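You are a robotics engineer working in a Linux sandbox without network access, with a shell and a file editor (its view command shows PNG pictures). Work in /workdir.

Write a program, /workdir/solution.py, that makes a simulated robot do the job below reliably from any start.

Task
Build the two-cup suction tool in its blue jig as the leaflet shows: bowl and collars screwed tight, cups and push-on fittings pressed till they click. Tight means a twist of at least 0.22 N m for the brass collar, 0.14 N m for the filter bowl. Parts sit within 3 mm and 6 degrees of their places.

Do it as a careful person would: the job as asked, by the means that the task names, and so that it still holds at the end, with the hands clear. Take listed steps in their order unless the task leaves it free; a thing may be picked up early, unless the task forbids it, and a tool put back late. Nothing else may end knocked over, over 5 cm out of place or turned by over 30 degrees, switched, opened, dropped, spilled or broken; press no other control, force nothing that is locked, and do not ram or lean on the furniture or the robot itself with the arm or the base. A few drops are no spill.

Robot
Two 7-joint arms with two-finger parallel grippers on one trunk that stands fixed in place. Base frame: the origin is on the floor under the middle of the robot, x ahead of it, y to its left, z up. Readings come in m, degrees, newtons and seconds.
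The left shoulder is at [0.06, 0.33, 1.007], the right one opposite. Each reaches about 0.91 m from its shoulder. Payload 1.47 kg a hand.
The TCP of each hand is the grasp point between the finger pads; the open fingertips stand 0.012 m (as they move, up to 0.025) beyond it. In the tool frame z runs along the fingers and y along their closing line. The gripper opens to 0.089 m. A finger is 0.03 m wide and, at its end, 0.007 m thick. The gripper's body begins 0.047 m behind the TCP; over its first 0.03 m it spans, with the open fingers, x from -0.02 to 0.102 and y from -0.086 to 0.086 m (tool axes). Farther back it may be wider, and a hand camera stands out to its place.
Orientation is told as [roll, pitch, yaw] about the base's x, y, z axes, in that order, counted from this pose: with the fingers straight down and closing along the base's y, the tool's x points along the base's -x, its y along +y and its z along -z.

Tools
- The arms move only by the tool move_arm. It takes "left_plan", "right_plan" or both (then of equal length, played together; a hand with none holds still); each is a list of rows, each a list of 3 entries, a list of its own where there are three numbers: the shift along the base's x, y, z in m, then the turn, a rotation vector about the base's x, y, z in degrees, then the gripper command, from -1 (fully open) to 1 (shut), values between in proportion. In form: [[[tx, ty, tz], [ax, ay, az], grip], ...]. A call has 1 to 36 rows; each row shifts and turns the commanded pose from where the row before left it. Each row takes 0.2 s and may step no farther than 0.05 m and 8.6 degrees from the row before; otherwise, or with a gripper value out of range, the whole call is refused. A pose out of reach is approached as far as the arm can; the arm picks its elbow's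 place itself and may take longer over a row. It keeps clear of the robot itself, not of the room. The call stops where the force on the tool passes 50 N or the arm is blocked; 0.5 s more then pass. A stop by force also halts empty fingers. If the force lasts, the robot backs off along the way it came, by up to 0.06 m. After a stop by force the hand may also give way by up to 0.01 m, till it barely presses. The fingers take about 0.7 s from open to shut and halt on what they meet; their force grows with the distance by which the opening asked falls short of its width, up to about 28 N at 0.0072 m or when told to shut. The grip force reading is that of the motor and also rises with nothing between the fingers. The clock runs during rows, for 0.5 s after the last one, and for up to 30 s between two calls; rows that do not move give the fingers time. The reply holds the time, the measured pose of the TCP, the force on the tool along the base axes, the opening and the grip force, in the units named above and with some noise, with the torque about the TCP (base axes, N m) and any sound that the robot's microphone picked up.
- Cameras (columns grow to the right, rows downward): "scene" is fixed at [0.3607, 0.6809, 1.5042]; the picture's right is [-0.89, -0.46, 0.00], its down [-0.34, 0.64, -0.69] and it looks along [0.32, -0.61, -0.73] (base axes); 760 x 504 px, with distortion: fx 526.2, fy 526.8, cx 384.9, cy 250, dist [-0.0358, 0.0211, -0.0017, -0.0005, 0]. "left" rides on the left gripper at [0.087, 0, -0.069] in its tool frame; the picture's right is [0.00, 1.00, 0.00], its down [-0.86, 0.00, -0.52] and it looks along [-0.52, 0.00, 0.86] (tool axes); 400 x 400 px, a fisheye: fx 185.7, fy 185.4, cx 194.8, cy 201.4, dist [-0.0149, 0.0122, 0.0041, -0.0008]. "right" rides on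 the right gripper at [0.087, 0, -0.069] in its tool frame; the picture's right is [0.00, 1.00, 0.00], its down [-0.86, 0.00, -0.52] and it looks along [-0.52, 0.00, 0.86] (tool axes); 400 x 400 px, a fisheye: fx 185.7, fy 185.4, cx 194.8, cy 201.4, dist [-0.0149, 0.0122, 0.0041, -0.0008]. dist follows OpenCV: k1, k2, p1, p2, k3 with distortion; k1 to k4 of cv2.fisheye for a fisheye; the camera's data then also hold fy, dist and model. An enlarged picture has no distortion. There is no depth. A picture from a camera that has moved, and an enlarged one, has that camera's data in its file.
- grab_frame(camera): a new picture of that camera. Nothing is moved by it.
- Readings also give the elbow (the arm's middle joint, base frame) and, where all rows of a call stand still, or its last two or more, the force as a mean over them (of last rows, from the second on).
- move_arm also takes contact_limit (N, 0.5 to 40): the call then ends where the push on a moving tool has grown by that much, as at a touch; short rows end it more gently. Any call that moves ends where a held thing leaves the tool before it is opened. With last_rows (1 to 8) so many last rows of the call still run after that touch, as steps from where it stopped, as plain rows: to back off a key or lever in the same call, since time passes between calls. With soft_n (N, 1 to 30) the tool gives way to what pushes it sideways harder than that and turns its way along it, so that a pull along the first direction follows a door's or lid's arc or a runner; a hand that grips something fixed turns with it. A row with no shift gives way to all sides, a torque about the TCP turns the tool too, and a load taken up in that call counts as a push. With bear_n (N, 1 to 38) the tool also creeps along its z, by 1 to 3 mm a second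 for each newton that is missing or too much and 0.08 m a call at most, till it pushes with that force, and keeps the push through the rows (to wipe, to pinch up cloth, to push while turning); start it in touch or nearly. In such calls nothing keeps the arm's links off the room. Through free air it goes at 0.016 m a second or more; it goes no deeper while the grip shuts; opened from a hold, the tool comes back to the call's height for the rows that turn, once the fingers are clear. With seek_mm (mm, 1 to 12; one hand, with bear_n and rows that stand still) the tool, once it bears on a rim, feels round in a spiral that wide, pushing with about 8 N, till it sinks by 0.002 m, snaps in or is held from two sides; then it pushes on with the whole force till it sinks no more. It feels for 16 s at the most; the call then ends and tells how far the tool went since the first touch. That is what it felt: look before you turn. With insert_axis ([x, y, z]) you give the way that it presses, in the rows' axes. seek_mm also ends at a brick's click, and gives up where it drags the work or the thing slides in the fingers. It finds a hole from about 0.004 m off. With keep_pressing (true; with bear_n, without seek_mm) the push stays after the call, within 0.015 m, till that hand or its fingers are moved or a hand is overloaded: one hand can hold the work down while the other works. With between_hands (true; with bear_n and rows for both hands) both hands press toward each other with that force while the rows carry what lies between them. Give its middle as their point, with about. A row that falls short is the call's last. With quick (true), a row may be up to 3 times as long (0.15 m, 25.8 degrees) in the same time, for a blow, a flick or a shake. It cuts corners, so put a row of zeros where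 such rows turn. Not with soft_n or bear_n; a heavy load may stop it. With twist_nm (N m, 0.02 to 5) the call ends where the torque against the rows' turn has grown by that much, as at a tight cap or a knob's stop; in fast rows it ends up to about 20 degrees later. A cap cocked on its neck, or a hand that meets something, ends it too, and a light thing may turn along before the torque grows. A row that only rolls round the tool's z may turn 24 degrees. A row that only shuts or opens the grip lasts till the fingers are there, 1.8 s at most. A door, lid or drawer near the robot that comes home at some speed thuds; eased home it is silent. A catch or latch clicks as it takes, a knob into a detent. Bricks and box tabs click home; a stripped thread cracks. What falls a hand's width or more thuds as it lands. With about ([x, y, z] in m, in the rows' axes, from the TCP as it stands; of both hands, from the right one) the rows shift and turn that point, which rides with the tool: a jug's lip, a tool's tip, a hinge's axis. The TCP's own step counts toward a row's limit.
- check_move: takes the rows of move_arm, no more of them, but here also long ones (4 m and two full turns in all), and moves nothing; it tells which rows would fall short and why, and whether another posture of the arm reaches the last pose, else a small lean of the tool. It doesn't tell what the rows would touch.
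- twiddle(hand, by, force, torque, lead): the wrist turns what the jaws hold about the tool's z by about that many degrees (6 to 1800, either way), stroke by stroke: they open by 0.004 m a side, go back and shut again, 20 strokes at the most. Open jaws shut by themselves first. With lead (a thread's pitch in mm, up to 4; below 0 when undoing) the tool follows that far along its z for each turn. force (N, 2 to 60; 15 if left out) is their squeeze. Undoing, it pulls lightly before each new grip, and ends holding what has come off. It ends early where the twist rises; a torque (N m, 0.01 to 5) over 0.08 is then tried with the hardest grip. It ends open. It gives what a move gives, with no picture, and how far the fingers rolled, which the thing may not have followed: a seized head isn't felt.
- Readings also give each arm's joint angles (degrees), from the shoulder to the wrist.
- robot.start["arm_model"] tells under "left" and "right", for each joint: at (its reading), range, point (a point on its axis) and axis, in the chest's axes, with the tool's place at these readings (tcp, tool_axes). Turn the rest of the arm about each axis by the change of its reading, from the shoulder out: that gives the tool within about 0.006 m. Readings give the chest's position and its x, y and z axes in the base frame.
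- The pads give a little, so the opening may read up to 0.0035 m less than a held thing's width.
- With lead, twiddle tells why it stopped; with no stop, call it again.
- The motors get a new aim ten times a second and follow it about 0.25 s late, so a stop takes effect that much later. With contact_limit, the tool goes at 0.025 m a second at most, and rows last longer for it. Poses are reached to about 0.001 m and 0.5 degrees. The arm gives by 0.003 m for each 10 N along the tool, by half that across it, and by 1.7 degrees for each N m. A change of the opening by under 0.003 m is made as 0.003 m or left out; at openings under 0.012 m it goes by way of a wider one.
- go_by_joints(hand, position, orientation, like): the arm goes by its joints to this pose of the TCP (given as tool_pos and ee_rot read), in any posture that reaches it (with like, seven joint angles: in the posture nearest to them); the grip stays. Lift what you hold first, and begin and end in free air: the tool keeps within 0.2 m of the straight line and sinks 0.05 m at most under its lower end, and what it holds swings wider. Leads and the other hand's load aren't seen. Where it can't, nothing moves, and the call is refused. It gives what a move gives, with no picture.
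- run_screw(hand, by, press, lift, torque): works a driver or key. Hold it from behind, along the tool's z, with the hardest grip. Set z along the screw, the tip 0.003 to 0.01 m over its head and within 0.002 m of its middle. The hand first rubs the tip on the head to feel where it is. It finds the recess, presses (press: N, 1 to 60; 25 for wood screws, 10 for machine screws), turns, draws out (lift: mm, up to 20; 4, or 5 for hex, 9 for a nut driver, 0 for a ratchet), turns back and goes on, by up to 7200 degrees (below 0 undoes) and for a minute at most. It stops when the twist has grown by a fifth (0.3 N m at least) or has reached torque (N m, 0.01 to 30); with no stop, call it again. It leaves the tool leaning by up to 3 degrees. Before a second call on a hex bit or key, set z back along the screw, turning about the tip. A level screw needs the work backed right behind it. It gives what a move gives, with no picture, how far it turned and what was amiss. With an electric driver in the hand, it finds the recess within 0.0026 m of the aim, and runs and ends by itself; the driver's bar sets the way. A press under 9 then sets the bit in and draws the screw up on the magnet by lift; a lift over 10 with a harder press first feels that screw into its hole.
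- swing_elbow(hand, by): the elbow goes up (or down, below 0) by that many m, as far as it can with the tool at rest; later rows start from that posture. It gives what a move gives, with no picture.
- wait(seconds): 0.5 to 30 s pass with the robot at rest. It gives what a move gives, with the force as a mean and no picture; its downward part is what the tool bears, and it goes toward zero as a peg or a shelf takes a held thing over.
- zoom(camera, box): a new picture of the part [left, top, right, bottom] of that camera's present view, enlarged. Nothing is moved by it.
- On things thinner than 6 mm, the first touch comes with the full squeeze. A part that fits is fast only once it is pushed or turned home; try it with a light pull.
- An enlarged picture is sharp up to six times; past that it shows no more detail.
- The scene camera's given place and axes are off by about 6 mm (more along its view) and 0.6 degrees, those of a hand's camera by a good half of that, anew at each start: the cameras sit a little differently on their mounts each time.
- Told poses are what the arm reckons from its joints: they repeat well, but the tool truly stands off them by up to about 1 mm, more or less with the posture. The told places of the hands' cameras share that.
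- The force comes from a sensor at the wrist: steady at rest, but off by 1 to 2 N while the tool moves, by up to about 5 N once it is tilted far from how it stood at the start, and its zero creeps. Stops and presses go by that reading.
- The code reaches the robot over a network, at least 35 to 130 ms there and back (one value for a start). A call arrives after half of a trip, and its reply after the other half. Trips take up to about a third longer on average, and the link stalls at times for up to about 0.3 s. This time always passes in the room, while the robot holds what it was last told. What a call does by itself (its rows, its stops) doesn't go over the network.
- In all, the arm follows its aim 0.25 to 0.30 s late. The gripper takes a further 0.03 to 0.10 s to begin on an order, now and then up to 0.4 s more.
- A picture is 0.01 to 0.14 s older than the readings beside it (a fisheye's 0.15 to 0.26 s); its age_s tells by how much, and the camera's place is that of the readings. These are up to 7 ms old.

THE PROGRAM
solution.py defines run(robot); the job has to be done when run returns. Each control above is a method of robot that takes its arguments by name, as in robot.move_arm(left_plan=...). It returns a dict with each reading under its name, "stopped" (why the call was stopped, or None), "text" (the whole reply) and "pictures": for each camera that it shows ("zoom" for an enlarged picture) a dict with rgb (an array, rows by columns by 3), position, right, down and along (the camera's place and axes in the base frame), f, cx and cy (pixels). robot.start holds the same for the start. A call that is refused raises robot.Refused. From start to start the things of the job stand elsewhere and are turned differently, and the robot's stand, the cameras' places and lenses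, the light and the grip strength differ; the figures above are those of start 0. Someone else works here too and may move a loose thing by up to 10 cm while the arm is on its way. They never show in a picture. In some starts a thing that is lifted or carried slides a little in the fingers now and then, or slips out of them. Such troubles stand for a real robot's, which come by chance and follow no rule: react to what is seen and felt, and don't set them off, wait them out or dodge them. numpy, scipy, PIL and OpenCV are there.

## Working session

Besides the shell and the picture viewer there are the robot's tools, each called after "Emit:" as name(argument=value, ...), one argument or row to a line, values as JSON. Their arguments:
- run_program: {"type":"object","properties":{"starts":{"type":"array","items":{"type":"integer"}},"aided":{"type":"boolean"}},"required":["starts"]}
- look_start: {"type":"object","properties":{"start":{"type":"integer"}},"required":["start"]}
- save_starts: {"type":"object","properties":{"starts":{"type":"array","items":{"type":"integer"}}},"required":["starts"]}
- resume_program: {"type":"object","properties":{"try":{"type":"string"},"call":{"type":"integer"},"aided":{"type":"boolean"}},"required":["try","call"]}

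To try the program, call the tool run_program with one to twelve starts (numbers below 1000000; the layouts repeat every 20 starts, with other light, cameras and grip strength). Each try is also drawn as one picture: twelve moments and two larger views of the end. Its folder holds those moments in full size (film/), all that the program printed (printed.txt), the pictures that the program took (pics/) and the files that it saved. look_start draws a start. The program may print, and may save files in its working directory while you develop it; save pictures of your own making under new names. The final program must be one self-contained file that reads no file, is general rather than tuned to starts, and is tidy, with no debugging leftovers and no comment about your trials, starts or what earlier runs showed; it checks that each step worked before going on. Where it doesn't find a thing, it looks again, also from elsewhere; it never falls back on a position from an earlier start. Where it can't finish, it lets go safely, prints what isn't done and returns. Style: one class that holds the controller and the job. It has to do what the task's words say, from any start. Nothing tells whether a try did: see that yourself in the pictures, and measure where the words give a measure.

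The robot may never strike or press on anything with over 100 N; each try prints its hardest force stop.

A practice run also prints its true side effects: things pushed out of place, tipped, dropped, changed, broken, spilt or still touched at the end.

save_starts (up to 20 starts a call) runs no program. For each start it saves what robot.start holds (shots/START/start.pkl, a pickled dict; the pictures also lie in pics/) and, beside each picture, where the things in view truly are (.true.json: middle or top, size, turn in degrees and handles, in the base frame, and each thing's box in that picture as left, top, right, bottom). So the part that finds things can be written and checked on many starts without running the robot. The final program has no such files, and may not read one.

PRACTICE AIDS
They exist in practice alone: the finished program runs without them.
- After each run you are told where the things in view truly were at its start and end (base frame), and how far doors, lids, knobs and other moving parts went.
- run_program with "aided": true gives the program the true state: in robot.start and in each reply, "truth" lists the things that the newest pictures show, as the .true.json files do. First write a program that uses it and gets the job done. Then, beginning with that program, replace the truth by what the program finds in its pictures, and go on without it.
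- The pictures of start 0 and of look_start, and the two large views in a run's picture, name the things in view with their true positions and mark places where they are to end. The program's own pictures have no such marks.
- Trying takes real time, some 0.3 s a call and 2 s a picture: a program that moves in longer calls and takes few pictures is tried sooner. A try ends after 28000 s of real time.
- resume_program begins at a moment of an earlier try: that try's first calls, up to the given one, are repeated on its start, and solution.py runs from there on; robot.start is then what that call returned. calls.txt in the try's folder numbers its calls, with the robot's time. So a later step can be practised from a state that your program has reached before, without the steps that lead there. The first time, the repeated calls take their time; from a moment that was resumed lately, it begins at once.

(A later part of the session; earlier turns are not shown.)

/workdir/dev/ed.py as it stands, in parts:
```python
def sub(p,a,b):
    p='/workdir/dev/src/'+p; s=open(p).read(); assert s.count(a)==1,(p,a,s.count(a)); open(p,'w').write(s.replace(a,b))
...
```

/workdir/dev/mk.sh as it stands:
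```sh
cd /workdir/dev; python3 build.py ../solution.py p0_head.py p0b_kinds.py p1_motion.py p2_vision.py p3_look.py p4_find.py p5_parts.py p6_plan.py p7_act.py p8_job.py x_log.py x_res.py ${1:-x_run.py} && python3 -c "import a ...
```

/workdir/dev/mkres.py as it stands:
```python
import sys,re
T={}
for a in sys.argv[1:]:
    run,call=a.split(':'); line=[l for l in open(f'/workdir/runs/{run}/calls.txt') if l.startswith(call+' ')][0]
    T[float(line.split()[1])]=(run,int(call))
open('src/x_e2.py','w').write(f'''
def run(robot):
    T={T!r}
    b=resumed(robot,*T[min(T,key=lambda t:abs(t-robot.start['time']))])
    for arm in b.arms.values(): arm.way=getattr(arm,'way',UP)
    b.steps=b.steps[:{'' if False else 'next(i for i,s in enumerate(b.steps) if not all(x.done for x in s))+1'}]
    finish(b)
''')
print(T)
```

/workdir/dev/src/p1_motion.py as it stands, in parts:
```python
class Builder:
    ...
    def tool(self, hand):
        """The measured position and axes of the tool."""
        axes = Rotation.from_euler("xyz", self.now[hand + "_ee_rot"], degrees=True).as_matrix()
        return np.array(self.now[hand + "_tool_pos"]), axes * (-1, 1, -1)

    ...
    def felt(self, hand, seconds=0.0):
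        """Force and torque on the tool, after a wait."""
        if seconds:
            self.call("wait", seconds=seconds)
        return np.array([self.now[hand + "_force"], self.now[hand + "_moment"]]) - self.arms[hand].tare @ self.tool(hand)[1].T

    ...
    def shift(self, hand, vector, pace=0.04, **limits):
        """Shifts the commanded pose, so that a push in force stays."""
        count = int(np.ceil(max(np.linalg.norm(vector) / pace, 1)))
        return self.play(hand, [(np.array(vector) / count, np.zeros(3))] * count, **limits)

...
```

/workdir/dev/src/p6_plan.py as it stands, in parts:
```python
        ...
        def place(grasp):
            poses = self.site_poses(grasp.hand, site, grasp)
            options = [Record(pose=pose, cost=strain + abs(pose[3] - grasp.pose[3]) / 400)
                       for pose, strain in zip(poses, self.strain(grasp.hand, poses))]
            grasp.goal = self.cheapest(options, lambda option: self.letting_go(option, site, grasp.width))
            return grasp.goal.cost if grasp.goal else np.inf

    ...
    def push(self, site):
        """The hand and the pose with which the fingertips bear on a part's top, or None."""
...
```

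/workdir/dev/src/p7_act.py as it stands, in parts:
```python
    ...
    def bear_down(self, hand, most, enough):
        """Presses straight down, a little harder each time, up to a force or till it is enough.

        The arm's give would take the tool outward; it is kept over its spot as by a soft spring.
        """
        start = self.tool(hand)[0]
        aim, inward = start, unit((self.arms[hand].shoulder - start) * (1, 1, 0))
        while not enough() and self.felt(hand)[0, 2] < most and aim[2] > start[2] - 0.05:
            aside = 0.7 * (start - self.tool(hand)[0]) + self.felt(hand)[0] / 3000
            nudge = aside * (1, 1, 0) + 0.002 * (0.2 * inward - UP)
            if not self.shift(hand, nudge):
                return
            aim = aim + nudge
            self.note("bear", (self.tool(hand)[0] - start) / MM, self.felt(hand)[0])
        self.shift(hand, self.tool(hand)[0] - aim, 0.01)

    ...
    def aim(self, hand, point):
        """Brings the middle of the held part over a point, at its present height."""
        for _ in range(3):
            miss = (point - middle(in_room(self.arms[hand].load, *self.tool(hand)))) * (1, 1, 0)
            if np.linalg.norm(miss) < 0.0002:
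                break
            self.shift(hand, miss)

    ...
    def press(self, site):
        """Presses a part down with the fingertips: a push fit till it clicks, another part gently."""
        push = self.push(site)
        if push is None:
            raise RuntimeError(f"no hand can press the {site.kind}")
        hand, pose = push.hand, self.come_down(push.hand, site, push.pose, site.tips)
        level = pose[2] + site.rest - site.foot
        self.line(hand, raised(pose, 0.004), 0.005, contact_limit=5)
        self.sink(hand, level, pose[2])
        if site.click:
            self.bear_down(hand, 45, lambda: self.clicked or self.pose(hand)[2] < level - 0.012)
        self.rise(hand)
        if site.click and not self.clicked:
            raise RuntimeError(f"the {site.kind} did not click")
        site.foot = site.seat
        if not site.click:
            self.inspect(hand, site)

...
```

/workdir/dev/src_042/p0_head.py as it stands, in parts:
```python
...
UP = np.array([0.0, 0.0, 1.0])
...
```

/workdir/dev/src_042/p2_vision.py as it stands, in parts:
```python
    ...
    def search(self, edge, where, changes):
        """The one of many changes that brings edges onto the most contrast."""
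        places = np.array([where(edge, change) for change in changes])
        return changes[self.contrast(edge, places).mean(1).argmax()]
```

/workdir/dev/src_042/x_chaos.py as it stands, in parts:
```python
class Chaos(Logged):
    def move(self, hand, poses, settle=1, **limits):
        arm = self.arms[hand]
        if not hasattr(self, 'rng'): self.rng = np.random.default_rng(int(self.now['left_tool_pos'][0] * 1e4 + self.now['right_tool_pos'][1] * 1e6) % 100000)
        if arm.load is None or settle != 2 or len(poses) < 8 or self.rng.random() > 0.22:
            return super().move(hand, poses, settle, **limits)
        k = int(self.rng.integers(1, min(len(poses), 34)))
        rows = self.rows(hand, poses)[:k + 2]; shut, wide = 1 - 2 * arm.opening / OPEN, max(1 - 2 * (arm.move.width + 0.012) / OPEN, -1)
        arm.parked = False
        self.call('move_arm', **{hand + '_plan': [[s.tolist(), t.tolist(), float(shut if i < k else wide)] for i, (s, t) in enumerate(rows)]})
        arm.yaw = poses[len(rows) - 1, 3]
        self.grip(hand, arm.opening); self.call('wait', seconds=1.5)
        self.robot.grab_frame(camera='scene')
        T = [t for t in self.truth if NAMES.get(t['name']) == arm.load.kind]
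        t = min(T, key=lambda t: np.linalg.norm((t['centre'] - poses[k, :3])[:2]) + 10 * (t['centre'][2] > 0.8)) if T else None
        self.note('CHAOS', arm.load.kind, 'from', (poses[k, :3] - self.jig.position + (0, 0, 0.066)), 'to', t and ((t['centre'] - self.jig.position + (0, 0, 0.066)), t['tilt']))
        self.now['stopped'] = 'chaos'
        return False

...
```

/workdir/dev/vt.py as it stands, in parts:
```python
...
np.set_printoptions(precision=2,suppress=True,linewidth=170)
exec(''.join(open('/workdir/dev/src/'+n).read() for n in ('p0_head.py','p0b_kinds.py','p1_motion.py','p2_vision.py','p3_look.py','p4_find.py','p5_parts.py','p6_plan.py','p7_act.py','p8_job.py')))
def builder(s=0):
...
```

```bash
cd /workdir/dev; python3 - <<'E'
from ed import *
sub('p7_act.py','''        The arm's give would take the tool outward; it is kept over its spot as by a soft spring.
''','''        The arm's give would take the tool outward; it is kept over its spot as by a soft spring.
        The robot lets off after a call that leaves it far behind its aim, so the end is one long push.
''')
sub('p7_act.py','''            aside = 0.7 * (start - self.tool(hand)[0]) + self.felt(hand)[0] / 3000
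            nudge = aside * (1, 1, 0) + 0.002 * (0.2 * inward - UP)
            if not self.shift(hand, nudge):
                return
''','''            place, force = self.tool(hand)[0], self.felt(hand)[0]
            nudge = (0.7 * (start - place) + force / 3000) * (1, 1, 0) + 0.002 * (0.2 * inward - UP)
            if place[2] - aim[2] > 0.027:
                nudge = (aim - place) * (most / max(force[2], most / 2) - 1)
            if not self.shift(hand, nudge, 0.003):
                return
''')
sub('p7_act.py',"self.bear_down(hand, 45, ","self.bear_down(hand, 43, ")
E
grep -n "def bear_down" -A22 src/p7_act.py; python3 mkres.py 043_start72:940 043_start75:910; grep -E "advance" ../runs/043_start75/notes.txt | tail -3
```

```text
25:    def bear_down(self, hand, most, enough):
26-        """Presses straight down, a little harder each time, up to a force or till it is enough.
27-
28-        The arm's give would take the tool outward; it is kept over its spot as by a soft spring.
29-        The robot lets off after a call that leaves it far behind its aim, so the end is one long push.
30-        """
31-        start = self.tool(hand)[0]
32-        aim, inward = start, unit((self.arms[hand].shoulder - start) * (1, 1, 0))
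33-        while not enough() and self.felt(hand)[0, 2] < most and aim[2] > start[2] - 0.05:
34-            place, force = self.tool(hand)[0], self.felt(hand)[0]
35-            nudge = (0.7 * (start - place) + force / 3000) * (1, 1, 0) + 0.002 * (0.2 * inward - UP)
36-            if place[2] - aim[2] > 0.027:
37-                nudge = (aim - place) * (most / max(force[2], most / 2) - 1)
38-            if not self.shift(hand, nudge, 0.003):
39-                return
40-            aim = aim + nudge
41-            self.note("bear", (self.tool(hand)[0] - start) / MM, self.felt(hand)[0])
42-        self.shift(hand, self.tool(hand)[0] - aim, 0.01)
43-
44-    def holding(self, hand):
45-        arm = self.arms[hand]
46-        return self.width(hand) > arm.opening + 0.0015 and self.now[hand + "_finger_force"] > 4
47-
{1495.9: ('043_start72', 940), 1488.7: ('043_start75', 910)}
880 1447 advance cup 1
910 1488 advance cup 0
948 1526 advance cup 0
```

```bash
cd /workdir/dev; sed -i 's/self.rng.random() > 0.22/self.rng.random() > 0.15/' src/x_chaos.py; sh mk.sh x_chaos.py; cat > chk.py <<'E'
import sys,re,glob
for r in sorted(glob.glob(f'/workdir/runs/{sys.argv[1]}_*')):
    print('==',r.split('/')[-1])
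    for l in open(r+'/notes.txt'):
        if re.search(sys.argv[2] if len(sys.argv)>2 else 'CHAOS|TROUBLE|HUNTED False|Traceback|Error',l): print('  ',l.rstrip()[:150])
E
```

```text
2218 ../solution.py
```

Emit:
run_program(
  starts=[81,83,85,86,88,89,90,92,95,97],
  aided=true,
)

```text
start 81: the program ran to its end; ended at 1945 s after 996 calls; force stops 0; side effects: suction sensor on the floor; picture: runs/048_start81/film.png
truly, at the start (base frame, m): guide bush middle [0.543, 0.132, 0.748], turned 31.0 degrees; stem spring middle [0.469, 0.242, 0.752], turned -93.0 degrees; stem sleeve middle [0.545, 0.048, 0.753], turned -41.0 degrees; guide bush middle [0.498, -0.098, 0.748], turned -116.0 degrees; stem spring middle [0.763, -0.048, 0.752], turned 107.0 degrees; stem sleeve middle [0.573, -0.122, 0.753], turned 101.0 degrees; filter element middle [0.65, 0.344, 0.755], turned -97.0 degrees; brass collar middle [0.771, 0.442, 0.746], turned -144.0 degrees; bellows cup middle [0.577, 0.441, 0.752], turned -58.0 degrees; brass collar middle [0.571, -0.054, 0.746], turned -42.0 degrees; bellows cup middle [0.718, -0.194, 0.752], turned 146.0 degrees; filter bowl middle [0.767, 0.128, 0.757], turned -62.0 degrees; vacuum sensor middle [0.645, -0.163, 0.752], turned 15.0 degrees; vacuum ejector middle [0.525, 0.303, 0.753], turned -67.0 degrees; bronze silencer middle [0.77, 0.197, 0.749], turned 46.0 degrees
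truly, at the end (base frame, m): guide bush middle [0.543, 0.132, 0.748], turned 31.0 degrees; stem spring middle [0.469, 0.242, 0.752], turned -93.0 degrees; stem sleeve middle [0.545, 0.048, 0.753], turned -41.0 degrees; guide bush middle [0.498, -0.098, 0.748], turned -116.0 degrees; stem spring middle [0.763, -0.048, 0.752], turned 107.0 degrees; stem sleeve middle [0.573, -0.122, 0.753], turned 101.0 degrees; filter element middle [0.679, 0.2, 0.83], turned -101.0 degrees; brass collar middle [0.771, 0.442, 0.746], turned -144.0 degrees; bellows cup middle [0.577, 0.441, 0.752], turned -58.0 degrees; brass collar middle [0.571, -0.054, 0.746], turned -42.0 degrees; bellows cup middle [0.718, -0.194, 0.752], turned 146.0 degrees; filter bowl middle [0.68, 0.2, 0.83], turned 155.0 degrees; vacuum sensor middle [0.408, 0.035, 0.012], turned 114.0 degrees; vacuum ejector middle [0.525, 0.303, 0.753], turned -67.0 degrees; bronze silencer middle [0.578, 0.197, 0.749], turned -53.0 degrees
Giving up: no loose sensor is to be seen.
Not done: sensor, ejector, silencer, bush, bush, spring, spring, sleeve, sleeve, collar, collar, cup, cup.

start 83: the program ran to its end; ended at 2093 s after 1187 calls; force stops 0; side effects: none; picture: runs/048_start83/film.png
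truly, at the start (base frame, m): guide bush middle [0.576, 0.466, 0.748], turned -135.0 degrees; stem spring middle [0.492, -0.004, 0.752], turned 158.0 degrees; stem sleeve middle [0.456, 0.081, 0.753], turned 1.0 degrees; guide bush middle [0.555, -0.028, 0.748], turned -85.0 degrees; stem spring middle [0.645, -0.215, 0.752], turned -120.0 degrees; stem sleeve middle [0.544, 0.058, 0.753], turned -10.0 degrees; filter element middle [0.664, 0.563, 0.755], turned -77.0 degrees; brass collar middle [0.548, 0.124, 0.746], turned 49.0 degrees; bellows cup middle [0.708, 0.389, 0.752], turned -82.0 degrees; brass collar middle [0.579, -0.365, 0.746], turned -175.0 degrees; bellows cup middle [0.469, -0.1, 0.752], turned -21.0 degrees; filter bowl middle [0.585, -0.165, 0.757], turned -148.0 degrees; vacuum sensor middle [0.428, 0.266, 0.752], turned -111.0 degrees; vacuum ejector middle [0.652, -0.153, 0.753], turned -108.0 degrees; bronze silencer middle [0.64, -0.262, 0.749], turned -82.0 degrees; tool bar middle [0.63, 0.09, 0.825], turned -90.0 degrees
truly, at the end (base frame, m): guide bush middle [0.63, 0.207, 0.815], turned -135.0 degrees; stem spring middle [0.631, 0.207, 0.835], turned 157.0 degrees; stem sleeve middle [0.63, 0.208, 0.859], turned 1.0 degrees; guide bush middle [0.631, -0.043, 0.821], turned -84.0 degrees; stem spring middle [0.631, -0.043, 0.841], turned -101.0 degrees; stem sleeve middle [0.631, -0.042, 0.866], turned -10.0 degrees; filter element middle [0.631, 0.142, 0.832], turned -78.0 degrees; brass collar middle [0.63, 0.208, 0.878], turned 57.0 degrees; bellows cup middle [0.63, 0.209, 0.898], turned -83.0 degrees; brass collar middle [0.631, -0.041, 0.885], turned 173.0 degrees; bellows cup middle [0.631, -0.041, 0.905], turned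 -17.0 degrees; filter bowl middle [0.631, 0.142, 0.833], turned 174.0 degrees; vacuum sensor middle [0.631, 0.082, 0.828], turned -57.0 degrees; vacuum ejector middle [0.631, 0.022, 0.829], turned 90.0 degrees; bronze silencer middle [0.631, 0.023, 0.852], turned 89.0 degrees
The suction tool is built.

start 85: the program ran to its end; ended at 2120 s after 1100 calls; force stops 0; side effects: none; picture: runs/048_start85/film.png
truly, at the start (base frame, m): guide bush middle [0.826, 0.32, 0.748], turned 10.0 degrees; stem spring middle [0.447, 0.238, 0.752], turned 0.0 degrees; stem sleeve middle [0.651, 0.425, 0.753], turned -67.0 degrees; guide bush middle [0.474, -0.18, 0.748], turned 83.0 degrees; stem spring middle [0.565, -0.003, 0.752], turned 62.0 degrees; stem sleeve middle [0.742, -0.369, 0.753], turned -83.0 degrees; filter element middle [0.551, 0.392, 0.755], turned -24.0 degrees; brass collar middle [0.506, 0.251, 0.746], turned -6.0 degrees; bellows cup middle [0.499, 0.165, 0.752], turned -179.0 degrees; brass collar middle [0.553, -0.225, 0.746], turned 122.0 degrees; bellows cup middle [0.662, -0.214, 0.752], turned -172.0 degrees; filter bowl middle [0.521, -0.089, 0.757], turned -66.0 degrees; vacuum sensor middle [0.58, 0.119, 0.752], turned -155.0 degrees; vacuum ejector middle [0.582, 0.059, 0.753], turned -111.0 degrees; bronze silencer middle [0.554, -0.316, 0.749], turned -51.0 degrees; tool bar middle [0.68, 0.04, 0.825], turned -90.0 degrees
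truly, at the end (base frame, m): guide bush middle [0.826, 0.32, 0.748], turned 10.0 degrees; stem spring middle [0.447, 0.238, 0.752], turned 0.0 degrees; stem sleeve middle [0.651, 0.425, 0.753], turned -67.0 degrees; guide bush middle [0.474, -0.18, 0.748], turned 83.0 degrees; stem spring middle [0.565, -0.003, 0.752], turned 62.0 degrees; stem sleeve middle [0.742, -0.369, 0.753], turned -83.0 degrees; filter element middle [0.681, 0.101, 0.83], turned -25.0 degrees; brass collar middle [0.506, 0.251, 0.746], turned -6.0 degrees; bellows cup middle [0.499, 0.165, 0.752], turned -179.0 degrees; brass collar middle [0.553, -0.225, 0.746], turned 122.0 degrees; bellows cup middle [0.662, -0.214, 0.752], turned -172.0 degrees; filter bowl middle [0.68, 0.101, 0.83], turned 129.0 degrees; vacuum sensor middle [0.597, 0.128, 0.758], turned -148.0 degrees; vacuum ejector middle [0.582, 0.059, 0.753], turned -111.0 degrees; bronze silencer middle [0.554, -0.316, 0.749], turned -51.0 degrees
Giving up: no loose sensor is to be seen.
Not done: sensor, ejector, silencer, bush, bush, spring, spring, sleeve, sleeve, collar, collar, cup, cup.

start 86: the program ran to its end; ended at 1550 s after 950 calls; force stops 0; side effects: none; picture: runs/048_start86/film.png
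truly, at the start (base frame, m): guide bush middle [0.511, 0.413, 0.748], turned -141.0 degrees; stem spring middle [0.44, -0.041, 0.752], turned -51.0 degrees; stem sleeve middle [0.512, 0.055, 0.753], turned -176.0 degrees; guide bush middle [0.629, -0.221, 0.748], turned 162.0 degrees; stem spring middle [0.521, -0.29, 0.752], turned -85.0 degrees; stem sleeve middle [0.753, -0.351, 0.753], turned 54.0 degrees; filter element middle [0.477, 0.151, 0.755], turned -109.0 degrees; brass collar middle [0.727, 0.097, 0.746], turned 143.0 degrees; bellows cup middle [0.601, 0.292, 0.752], turned -29.0 degrees; brass collar middle [0.456, -0.3, 0.746], turned 179.0 degrees; bellows cup middle [0.53, -0.231, 0.752], turned -2.0 degrees; filter bowl middle [0.554, -0.154, 0.757], turned 155.0 degrees; vacuum sensor middle [0.426, 0.242, 0.752], turned -109.0 degrees; vacuum ejector middle [0.721, -0.033, 0.753], turned 129.0 degrees; bronze silencer middle [0.398, -0.073, 0.749], turned -91.0 degrees; tool bar middle [0.63, -0.01, 0.825], turned -90.0 degrees
truly, at the end (base frame, m): guide bush middle [0.63, 0.115, 0.814], turned -40.0 degrees; stem spring middle [0.63, 0.115, 0.834], turned -49.0 degrees; stem sleeve middle [0.63, 0.115, 0.859], turned -177.0 degrees; guide bush middle [0.63, -0.135, 0.814], turned 160.0 degrees; stem spring middle [0.63, -0.135, 0.834], turned -84.0 degrees; stem sleeve middle [0.63, -0.135, 0.859], turned -92.0 degrees; filter element middle [0.63, 0.05, 0.83], turned -108.0 degrees; brass collar middle [0.63, 0.115, 0.878], turned 113.0 degrees; bellows cup middle [0.63, 0.115, 0.897], turned -28.0 degrees; brass collar middle [0.631, -0.135, 0.878], turned 171.0 degrees; bellows cup middle [0.631, -0.135, 0.897], turned 0.0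 degrees; filter bowl middle [0.63, 0.05, 0.83], turned 146.0 degrees; vacuum sensor middle [0.63, -0.01, 0.824], turned 102.0 degrees; vacuum ejector middle [0.63, -0.07, 0.824], turned -90.0 degrees; bronze silencer middle [0.63, -0.07, 0.846], turned 136.0 degrees
The suction tool is built.

start 88: the program ran to its end; ended at 1620 s after 976 calls; force stops 0; side effects: none; picture: runs/048_start88/film.png
truly, at the start (base frame, m): guide bush middle [0.505, 0.391, 0.748], turned 67.0 degrees; stem spring middle [0.548, -0.001, 0.752], turned -72.0 degrees; stem sleeve middle [0.469, 0.019, 0.753], turned -13.0 degrees; guide bush middle [0.586, -0.312, 0.748], turned 91.0 degrees; stem spring middle [0.547, -0.118, 0.752], turned -146.0 degrees; stem sleeve middle [0.511, -0.163, 0.753], turned 62.0 degrees; filter element middle [0.827, 0.262, 0.755], turned 152.0 degrees; brass collar middle [0.575, 0.416, 0.746], turned -75.0 degrees; bellows cup middle [0.525, 0.193, 0.752], turned 150.0 degrees; brass collar middle [0.771, -0.28, 0.746], turned 103.0 degrees; bellows cup middle [0.725, -0.38, 0.752], turned 135.0 degrees; filter bowl middle [0.774, -0.017, 0.757], turned -40.0 degrees; vacuum sensor middle [0.588, -0.183, 0.752], turned -115.0 degrees; vacuum ejector middle [0.523, -0.299, 0.753], turned 172.0 degrees; bronze silencer middle [0.591, -0.239, 0.749], turned 79.0 degrees; tool bar middle [0.68, -0.01, 0.825], turned -90.0 degrees
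truly, at the end (base frame, m): guide bush middle [0.679, 0.115, 0.814], turned 63.0 degrees; stem spring middle [0.68, 0.115, 0.834], turned -160.0 degrees; stem sleeve middle [0.68, 0.115, 0.859], turned 74.0 degrees; guide bush middle [0.679, -0.135, 0.814], turned 166.0 degrees; stem spring middle [0.679, -0.135, 0.834], turned -148.0 degrees; stem sleeve middle [0.679, -0.135, 0.859], turned 104.0 degrees; filter element middle [0.68, 0.05, 0.83], turned 167.0 degrees; brass collar middle [0.679, 0.115, 0.878], turned -81.0 degrees; bellows cup middle [0.679, 0.115, 0.897], turned 150.0 degrees; brass collar middle [0.68, -0.135, 0.878], turned 95.0 degrees; bellows cup middle [0.68, -0.135, 0.897], turned 135.0 degrees; filter bowl middle [0.679, 0.05, 0.83], turned 67.0 degrees; vacuum sensor middle [0.68, -0.01, 0.824], turned 90.0 degrees; vacuum ejector middle [0.68, -0.07, 0.824], turned -90.0 degrees; bronze silencer middle [0.68, -0.07, 0.846], turned -93.0 degrees
The suction tool is built.

start 89: the program ran to its end; ended at 1594 s after 996 calls; force stops 0; side effects: none; picture: runs/048_start89/film.png
truly, at the start (base frame, m): guide bush middle [0.7, 0.288, 0.748], turned 64.0 degrees; stem spring middle [0.657, 0.475, 0.752], turned 89.0 degrees; stem sleeve middle [0.794, 0.214, 0.753], turned 121.0 degrees; guide bush middle [0.761, -0.255, 0.748], turned -165.0 degrees; stem spring middle [0.516, -0.271, 0.752], turned -77.0 degrees; stem sleeve middle [0.589, -0.058, 0.753], turned -85.0 degrees; filter element middle [0.563, 0.22, 0.755], turned 52.0 degrees; brass collar middle [0.594, 0.133, 0.746], turned -112.0 degrees; bellows cup middle [0.496, 0.19, 0.752], turned -56.0 degrees; brass collar middle [0.615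, -0.217, 0.746], turned 8.0 degrees; bellows cup middle [0.64, -0.301, 0.752], turned -94.0 degrees; filter bowl middle [0.565, 0.327, 0.757], turned -108.0 degrees; vacuum sensor middle [0.801, 0.016, 0.752], turned 63.0 degrees; vacuum ejector middle [0.525, 0.05, 0.753], turned 84.0 degrees; bronze silencer middle [0.559, -0.141, 0.749], turned 75.0 degrees; tool bar middle [0.68, 0.04, 0.825], turned -90.0 degrees
truly, at the end (base frame, m): guide bush middle [0.68, 0.165, 0.814], turned 65.0 degrees; stem spring middle [0.68, 0.165, 0.834], turned 87.0 degrees; stem sleeve middle [0.68, 0.165, 0.859], turned 120.0 degrees; guide bush middle [0.681, -0.085, 0.814], turned -166.0 degrees; stem spring middle [0.68, -0.085, 0.834], turned -77.0 degrees; stem sleeve middle [0.68, -0.085, 0.859], turned -86.0 degrees; filter element middle [0.68, 0.1, 0.83], turned 51.0 degrees; brass collar middle [0.68, 0.165, 0.878], turned -120.0 degrees; bellows cup middle [0.68, 0.165, 0.897], turned -59.0 degrees; brass collar middle [0.68, -0.085, 0.878], turned 20.0 degrees; bellows cup middle [0.68, -0.085, 0.897], turned -100.0 degrees; filter bowl middle [0.68, 0.1, 0.83], turned 95.0 degrees; vacuum sensor middle [0.68, 0.04, 0.824], turned 94.0 degrees; vacuum ejector middle [0.68, -0.02, 0.824], turned -90.0 degrees; bronze silencer middle [0.68, -0.02, 0.846], turned -141.0 degrees
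The suction tool is built.

start 90: the program ran to its end; ended at 1598 s after 921 calls; force stops 0; side effects: none; picture: runs/048_start90/film.png
truly, at the start (base frame, m): guide bush middle [0.477, 0.441, 0.748], turned 143.0 degrees; stem spring middle [0.679, 0.522, 0.752], turned 108.0 degrees; stem sleeve middle [0.624, 0.292, 0.753], turned 35.0 degrees; guide bush middle [0.484, -0.317, 0.748], turned -96.0 degrees; stem spring middle [0.679, -0.17, 0.752], turned 167.0 degrees; stem sleeve middle [0.762, -0.096, 0.753], turned -65.0 degrees; filter element middle [0.449, 0.048, 0.755], turned 65.0 degrees; brass collar middle [0.547, 0.11, 0.746], turned -180.0 degrees; bellows cup middle [0.714, 0.323, 0.752], turned -81.0 degrees; brass collar middle [0.566, -0.167, 0.746], turned 27.0 degrees; bellows cup middle [0.676, -0.285, 0.752], turned 111.0 degrees; filter bowl middle [0.501, 0.262, 0.757], turned -5.0 degrees; vacuum sensor middle [0.577, -0.266, 0.752], turned 166.0 degrees; vacuum ejector middle [0.543, 0.34, 0.753], turned 159.0 degrees; bronze silencer middle [0.515, -0.254, 0.749], turned -18.0 degrees
truly, at the end (base frame, m): guide bush middle [0.68, 0.215, 0.814], turned 146.0 degrees; stem spring middle [0.68, 0.214, 0.834], turned 109.0 degrees; stem sleeve middle [0.68, 0.215, 0.859], turned 28.0 degrees; guide bush middle [0.68, -0.035, 0.814], turned 53.0 degrees; stem spring middle [0.68, -0.035, 0.834], turned 158.0 degrees; stem sleeve middle [0.68, -0.035, 0.859], turned -62.0 degrees; filter element middle [0.681, 0.15, 0.83], turned 65.0 degrees; brass collar middle [0.68, 0.215, 0.878], turned 171.0 degrees; bellows cup middle [0.68, 0.215, 0.897], turned -83.0 degrees; brass collar middle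 [0.68, -0.035, 0.878], turned 20.0 degrees; bellows cup middle [0.68, -0.035, 0.897], turned 122.0 degrees; filter bowl middle [0.68, 0.15, 0.83], turned -109.0 degrees; vacuum sensor middle [0.68, 0.09, 0.824], turned -121.0 degrees; vacuum ejector middle [0.68, 0.03, 0.824], turned -91.0 degrees; bronze silencer middle [0.68, 0.03, 0.846], turned 125.0 degrees
The suction tool is built.

start 92: the program ran to its end; ended at 1539 s after 951 calls; force stops 0; side effects: none; picture: runs/048_start92/film.png
truly, at the start (base frame, m): guide bush middle [0.598, 0.143, 0.748], turned -147.0 degrees; stem spring middle [0.559, 0.207, 0.752], turned 24.0 degrees; stem sleeve middle [0.548, 0.402, 0.753], turned 34.0 degrees; guide bush middle [0.718, -0.365, 0.748], turned -88.0 degrees; stem spring middle [0.541, -0.117, 0.752], turned -50.0 degrees; stem sleeve middle [0.606, 0.034, 0.753], turned 33.0 degrees; filter element middle [0.537, 0.095, 0.755], turned 168.0 degrees; brass collar middle [0.627, 0.351, 0.746], turned -97.0 degrees; bellows cup middle [0.752, 0.355, 0.752], turned 164.0 degrees; brass collar middle [0.538, -0.222, 0.746], turned -84.0 degrees; bellows cup middle [0.647, -0.211, 0.752], turned -95.0 degrees; filter bowl middle [0.56, 0.347, 0.757], turned 95.0 degrees; vacuum sensor middle [0.629, 0.234, 0.752], turned 80.0 degrees; vacuum ejector middle [0.633, -0.075, 0.753], turned -6.0 degrees; bronze silencer middle [0.768, -0.18, 0.749], turned 132.0 degrees; tool bar middle [0.73, 0.09, 0.825], turned -90.0 degrees
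truly, at the end (base frame, m): guide bush middle [0.73, 0.215, 0.814], turned -152.0 degrees; stem spring middle [0.73, 0.214, 0.834], turned 21.0 degrees; stem sleeve middle [0.73, 0.215, 0.859], turned 33.0 degrees; guide bush middle [0.73, -0.035, 0.814], turned -57.0 degrees; stem spring middle [0.73, -0.035, 0.834], turned -18.0 degrees; stem sleeve middle [0.73, -0.035, 0.859], turned 33.0 degrees; filter element middle [0.73, 0.15, 0.83], turned 137.0 degrees; brass collar middle [0.73, 0.215, 0.878], turned -110.0 degrees; bellows cup middle [0.73, 0.215, 0.897], turned 165.0 degrees; brass collar middle [0.73, -0.035, 0.878], turned -94.0 degrees; bellows cup middle [0.73, -0.035, 0.897], turned -93.0 degrees; filter bowl middle [0.73, 0.15, 0.83], turned -83.0 degrees; vacuum sensor middle [0.73, 0.09, 0.824], turned -90.0 degrees; vacuum ejector middle [0.73, 0.03, 0.824], turned -90.0 degrees; bronze silencer middle [0.73, 0.03, 0.846], turned -166.0 degrees
The suction tool is built.

start 95: the program ran to its end; ended at 1876 s after 1145 calls; force stops 0; side effects: none; picture: runs/048_start95/film.png
truly, at the start (base frame, m): guide bush middle [0.6, 0.402, 0.748], turned 19.0 degrees; stem spring middle [0.569, 0.081, 0.752], turned 106.0 degrees; stem sleeve middle [0.821, 0.114, 0.753], turned -69.0 degrees; guide bush middle [0.51, -0.195, 0.748], turned -84.0 degrees; stem spring middle [0.559, -0.244, 0.752], turned 61.0 degrees; stem sleeve middle [0.595, -0.008, 0.753], turned -37.0 degrees; filter element middle [0.53, 0.128, 0.755], turned -21.0 degrees; brass collar middle [0.699, 0.503, 0.746], turned 80.0 degrees; bellows cup middle [0.777, 0.293, 0.752], turned 124.0 degrees; brass collar middle [0.568, -0.182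, 0.746], turned 64.0 degrees; bellows cup middle [0.741, -0.153, 0.752], turned -133.0 degrees; filter bowl middle [0.569, 0.484, 0.757], turned 125.0 degrees; vacuum sensor middle [0.59, 0.226, 0.752], turned 166.0 degrees; vacuum ejector middle [0.589, -0.103, 0.753], turned 69.0 degrees; bronze silencer middle [0.646, 0.09, 0.749], turned -101.0 degrees
truly, at the end (base frame, m): guide bush middle [0.729, 0.215, 0.814], turned 14.0 degrees; stem spring middle [0.729, 0.215, 0.834], turned 153.0 degrees; stem sleeve middle [0.729, 0.215, 0.859], turned -75.0 degrees; guide bush middle [0.729, -0.035, 0.814], turned -69.0 degrees; stem spring middle [0.729, -0.035, 0.834], turned -166.0 degrees; stem sleeve middle [0.73, -0.035, 0.859], turned -39.0 degrees; filter element middle [0.729, 0.15, 0.83], turned 14.0 degrees; brass collar middle [0.73, 0.215, 0.878], turned 71.0 degrees; bellows cup middle [0.73, 0.215, 0.897], turned 125.0 degrees; brass collar middle [0.73, -0.035, 0.878], turned 53.0 degrees; bellows cup middle [0.73, -0.035, 0.897], turned -135.0 degrees; filter bowl middle [0.73, 0.15, 0.83], turned -63.0 degrees; vacuum sensor middle [0.73, 0.09, 0.824], turned 87.0 degrees; vacuum ejector middle [0.73, 0.03, 0.824], turned 90.0 degrees; bronze silencer middle [0.73, 0.03, 0.846], turned 104.0 degrees
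The suction tool is built.

start 97: the program ran to its end; ended at 3155 s after 1800 calls; force stops 0; side effects: none; picture: runs/048_start97/film.png
truly, at the start (base frame, m): guide bush middle [0.599, 0.224, 0.748], turned 53.0 degrees; stem spring middle [0.592, -0.02, 0.752], turned -82.0 degrees; stem sleeve middle [0.525, 0.11, 0.753], turned 159.0 degrees; guide bush middle [0.662, -0.269, 0.748], turned -97.0 degrees; stem spring middle [0.488, -0.212, 0.752], turned 97.0 degrees; stem sleeve middle [0.536, -0.111, 0.753], turned 159.0 degrees; filter element middle [0.573, 0.167, 0.755], turned 69.0 degrees; brass collar middle [0.787, 0.28, 0.746], turned 168.0 degrees; bellows cup middle [0.79, 0.45, 0.752], turned 43.0 degrees; brass collar middle [0.509, -0.334, 0.746], turned 26.0 degrees; bellows cup middle [0.701, -0.179, 0.752], turned 172.0 degrees; filter bowl middle [0.511, 0.217, 0.757], turned -85.0 degrees; vacuum sensor middle [0.544, -0.265, 0.752], turned 56.0 degrees; vacuum ejector middle [0.552, -0.167, 0.753], turned -16.0 degrees; bronze silencer middle [0.774, -0.32, 0.749], turned 56.0 degrees; tool bar middle [0.68, 0.04, 0.825], turned -90.0 degrees
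truly, at the end (base frame, m): guide bush middle [0.681, 0.165, 0.814], turned 58.0 degrees; stem spring middle [0.681, 0.166, 0.834], turned -83.0 degrees; stem sleeve middle [0.681, 0.166, 0.859], turned 163.0 degrees; guide bush middle [0.68, -0.084, 0.814], turned -105.0 degrees; stem spring middle [0.68, -0.085, 0.834], turned 167.0 degrees; stem sleeve middle [0.68, -0.085, 0.859], turned 160.0 degrees; filter element middle [0.68, 0.1, 0.83], turned 16.0 degrees; brass collar middle [0.68, 0.165, 0.878], turned 157.0 degrees; bellows cup middle [0.68, 0.165, 0.897], turned 43.0 degrees; brass collar middle [0.68, -0.085, 0.878], turned 11.0 degrees; bellows cup middle [0.76, -0.178, 0.767], turned 19.0 degrees; filter bowl middle [0.68, 0.1, 0.83], turned 83.0 degrees; vacuum sensor middle [0.68, 0.04, 0.824], turned -140.0 degrees; vacuum ejector middle [0.68, -0.02, 0.824], turned -90.0 degrees; bronze silencer middle [0.68, -0.02, 0.846], turned -58.0 degrees
Giving up: no loose cup is to be seen.
Not done: cup.
```

```bash
cd /workdir/dev; for s in 81 83 85 97; do echo == $s; grep -E "CHAOS|TROUBLE|HUNTED|Traceback|SLID" ../runs/048_start$s/notes.txt | cut -c1-160 | awk '!s[substr($0,index($0,$3))]++' | head -16; done; grep -E "barerr| bar |move|inspect" ../runs/048_start83/notes.txt | cut -c1-110 | awk '$1>250' | head -70
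```

```text
== 81
112 194 CHAOS filter from [0.   0.06 0.13] to (array([-0.  ,  0.06,  0.09]), 0)
112 194 TROUBLE the left arm was stopped on its way: chaos
118 203 HUNTED True [([0.68, 0.2, 0.83], 0)]
129 225 SLID 34 [12.2  0.2  2.6] 1
238 449 CHAOS sensor from [-0.073 -0.343  0.05 ] to (array([-0.07 , -0.35 ,  0.012]), 90)
238 449 TROUBLE the right arm was stopped on its way: chaos
242 456 HUNTED True [([0.61, -0.211, 0.752], 90)]
258 485 CHAOS sensor from [-0.112 -0.22   0.13 ] to (array([-0.273, -0.106, -0.728]), 90)
369 700 HUNTED False [([0.408, 0.035, 0.012], 90)]
473 907 TROUBLE no loose sensor is to be seen
== 83
213 389 CHAOS sensor from [-0.079  0.017  0.087] to (array([-0.085,  0.037,  0.03 ]), 0)
213 389 TROUBLE the left arm was stopped on its way: chaos
216 394 HUNTED True [([0.546, 0.128, 0.77], 0)]
318 596 HUNTED False [([0.548, 0.124, 0.746], 0), ([0.579, -0.365, 0.746], 0)]
528 998 SLID 123 [  7.8   0.1 -10.5] 0
547 1025 TROUBLE the sensor does not sit well on its pin
554 1036 TROUBLE the fingers did not close on the sensor
557 1040 HUNTED True [([0.761, 0.216, 0.752], 90)]
814 1417 CHAOS spring from [-0.001 -0.125  0.195] to (array([-0.139, -0.093,  0.012]), 0)
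814 1417 TROUBLE the right arm was stopped on its way: chaos
832 1447 HUNTED True [([0.492, -0.004, 0.752], 0), ([0.631, -0.035, 0.834], 0)]
== 85
199 356 CHAOS sensor from [-0.101  0.049  0.073] to (array([-0.085,  0.087,  0.018]), 180)
199 356 TROUBLE the left arm was stopped on its way: chaos
308 566 HUNTED False [([0.597, 0.128, 0.758], 180)]
421 790 TROUBLE no loose sensor is to be seen
== 97
84 131 CHAOS filter from [-0.075  0.061  0.132] to (array([-0.089,  0.11 ,  0.009]), 90)
84 131 TROUBLE the left arm was stopped on its way: chaos
87 135 HUNTED True [([0.591, 0.15, 0.749], 90)]
99 157 SLID 28 [-1.1 -0.6 -1.4] -179
281 458 TROUBLE the right arm was stopped on its way: stopped in row 14 (right hand): the held thing left the tool; the commanded pose is now the measured one
284 461 HUNTED True [([0.705, -0.255, 0.753], 90)]
303 495 HUNTED True [([0.599, 0.224, 0.748], 0), ([0.661, -0.285, 0.748], 0)]
321 536 SLID 54 [ 0.9 -0.4  0.5] 5
405 655 CHAOS silencer from [-0.103 -0.202  0.13 ] to (array([-0.096, -0.218,  0.009]), 91)
411 666 HUNTED True [([0.584, -0.177, 0.749], 91)]
548 881 TROUBLE the right arm was stopped on its way: stopped in row 17 (right hand): the held thing left the tool; the commanded pose is now the measured one
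551 884 HUNTED True [([0.68, 0.166, 0.834], 0), ([0.589, -0.043, 0.749], 90)]
578 959 SLID 86 [-0.1  0.2  0.1] 180
750 1264 CHAOS collar from [-0.075 -0.125  0.192] to (array([-0.067, -0.205,  0.006]), 0)
750 1264 TROUBLE the right arm was stopped on its way: chaos
753 1266 HUNTED True [([0.68, 0.165, 0.878], 0), ([0.614, -0.165, 0.746], 0)]
318 596 move left sensor [  0.548   0.128   0.781 150.      0.   ] [  0.631   0.089   0.848 150.      0.   ] 0
330 621 bar 1006 [ 0.262 -0.333 -0.211  0.     0.     0.   ] 0.632
330 621 barerr [1.3 0.7]
330 621 inspect sensor 0.094 -0.729
333 627 bar 876 [-0.061  0.157 -0.184  0.     0.     0.   ] 0.637
333 627 barerr [1.3 0.9]
333 627 inspect sensor 0.029 -0.162
345 643 move left sensor [ 0.549  0.125  0.781 60.     0.   ] [ 0.631  0.091  0.848 60.     0.   ] 0.038
355 662 bar 993 [-0.229 -0.18   0.036  0.     0.     0.   ] 0.598
355 662 barerr [1.  0.7]
355 662 inspect sensor 0.097 -0.919
358 669 bar 883 [ 0.173  0.165 -0.207  0.     0.     0.   ] 0.633
358 669 barerr [1.2 0.9]
358 669 inspect sensor 0.024 0.002
426 807 move left sensor [ 0.549  0.128  0.781 30.     0.   ] [ 0.631  0.091  0.848 30.     0.   ] 0.054
437 830 bar 991 [-0.007 -0.199  0.005  0.     0.     0.   ] 0.591
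437 830 barerr [1.2 0.7]
437 830 inspect sensor 0.084 -0.796
440 837 bar 881 [-0.196  0.034 -0.049  0.     0.     0.   ] 0.62
440 837 barerr [1.  0.7]
440 837 inspect sensor 0.029 -0.046
510 972 move left sensor [  0.548   0.127   0.783 255.     10.   ] [  0.631   0.09    0.85  255.     10.   ] 0
517 982 move left sensor [  0.547   0.127   0.783 225.     10.   ] [  0.63   0.09   0.85 225.    10.  ] 0.125
529 998 bar 449 [ 0.135  0.151 -0.298  0.     0.     0.   ] 0.922
529 998 barerr [1.2 0.8]
541 1012 inspect sensor 0.046 0.435
544 1018 bar 1007 [-0.086  0.173 -0.011  0.     0.     0.   ] 0.617
544 1018 barerr [1.1 1. ]
544 1018 inspect sensor 0.064 -0.52
547 1025 bar 890 [ 0.266 -0.106 -0.112  0.     0.     0.   ] 0.626
547 1025 barerr [1.3 0.9]
547 1025 inspect sensor 0.032 -0.229
547 1025 move left sensor [  0.631   0.091   0.848 239.897   0.   ] [  0.527   0.136   0.781 220.      0.   ] 
557 1040 move left sensor [  0.761   0.215   0.77   46.825 -15.   ] [  0.604   0.331   0.77  180.    -15.   ] 
572 1073 move left sensor [  0.589   0.331   0.768 180.165  55.   ] [  0.557   0.321   0.772 200.    -35.   ] 
588 1097 move left sensor [  0.541   0.316   0.781 185.357   0.   ] [  0.631   0.091   0.848 180.      0.   ] 
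601 1113 bar 259 [-0.065 -0.094 -0.627  0.     0.     0.   ] 0.865
601 1113 barerr [1.3 0.8]
610 1125 inspect sensor 0.893 0.757
614 1129 bar 674 [ 0.526  0.037 -0.014  0.     0.     0.   ] 0.829
614 1129 barerr [1.8 0.9]
629 1145 move right ejector [  0.649  -0.165   0.769 251.752  45.   ] [  0.565  -0.225   0.77  240.    -45.   
647 1177 move right ejector [  0.557  -0.24    0.773 239.729  10.   ] [  0.63    0.028   0.84  269.907  10.   
660 1196 bar 365 [0.481 0.355 0.228 0.    0.    0.   ] 0.825
660 1196 barerr [ 1.  -0.9]
672 1210 inspect ejector 0.896 -0.629
676 1213 bar 521 [-0.149 -0.22  -0.554  0.     0.     0.   ] 0.877
676 1213 barerr [ 0.9 -1.1]
691 1230 move right silencer [  0.642  -0.282   0.769 276.936  55.   ] [  0.545  -0.162   0.772 260.    -35.  
706 1258 move right silencer [  0.541  -0.181   0.775 199.973  10.   ] [  0.63    0.028   0.869 210.     10.  
720 1276 bar 443 [-0.098 -0.022 -0.335  0.     0.     0.   ] 0.887
720 1276 barerr [ 0.8 -1.2]
731 1290 move right bush [  0.551  -0.03    0.771 210.     40.   ] [  0.626  -0.039   0.837 210.     40.   ] 2
743 1311 bar 359 [ 0.25   0.73  -0.075  0.     0.     0.   ] 0.889
743 1311 barerr [ 1.  -0.4]
763 1336 inspect bush 0.958 -0.209
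763 1336 move left bush [  0.576   0.466   0.769 195.     10.   ] [  0.63    0.214   0.835 195.     10.   ] 2.
778 1363 bar 623 [-0.671 -0.088 -0.121  0.     0.     0.   ] 0.819
778 1363 barerr [1.1 0.8]
794 1383 inspect bush 0.952 -0.25
794 1383 move right spring [  0.644  -0.217   0.771 195.     10.   ] [  0.63   -0.035   0.853 195.     10.   ]
809 1411 bar 381 [-0.274 -0.591 -0.066  0.     0.     0.   ] 0.921
809 1411 barerr [ 0.7 -1. ]
823 1431 bar 699 [-0.303  0.381 -0.181  0.     0.     0.   ] 0.575
823 1431 barerr [0.8 1.1]
823 1431 inspect spring 0.111 -0.502
826 1437 bar 838 [ 0.178 -0.606 -0.242  0.     0.     0.   ] 0.757
826 1437 barerr [1.  0.5]
826 1437 inspect spring 0.16 63.707
832 1447 bar 686 [-0.312  0.361  0.051  0.     0.     0.   ] 0.809
```

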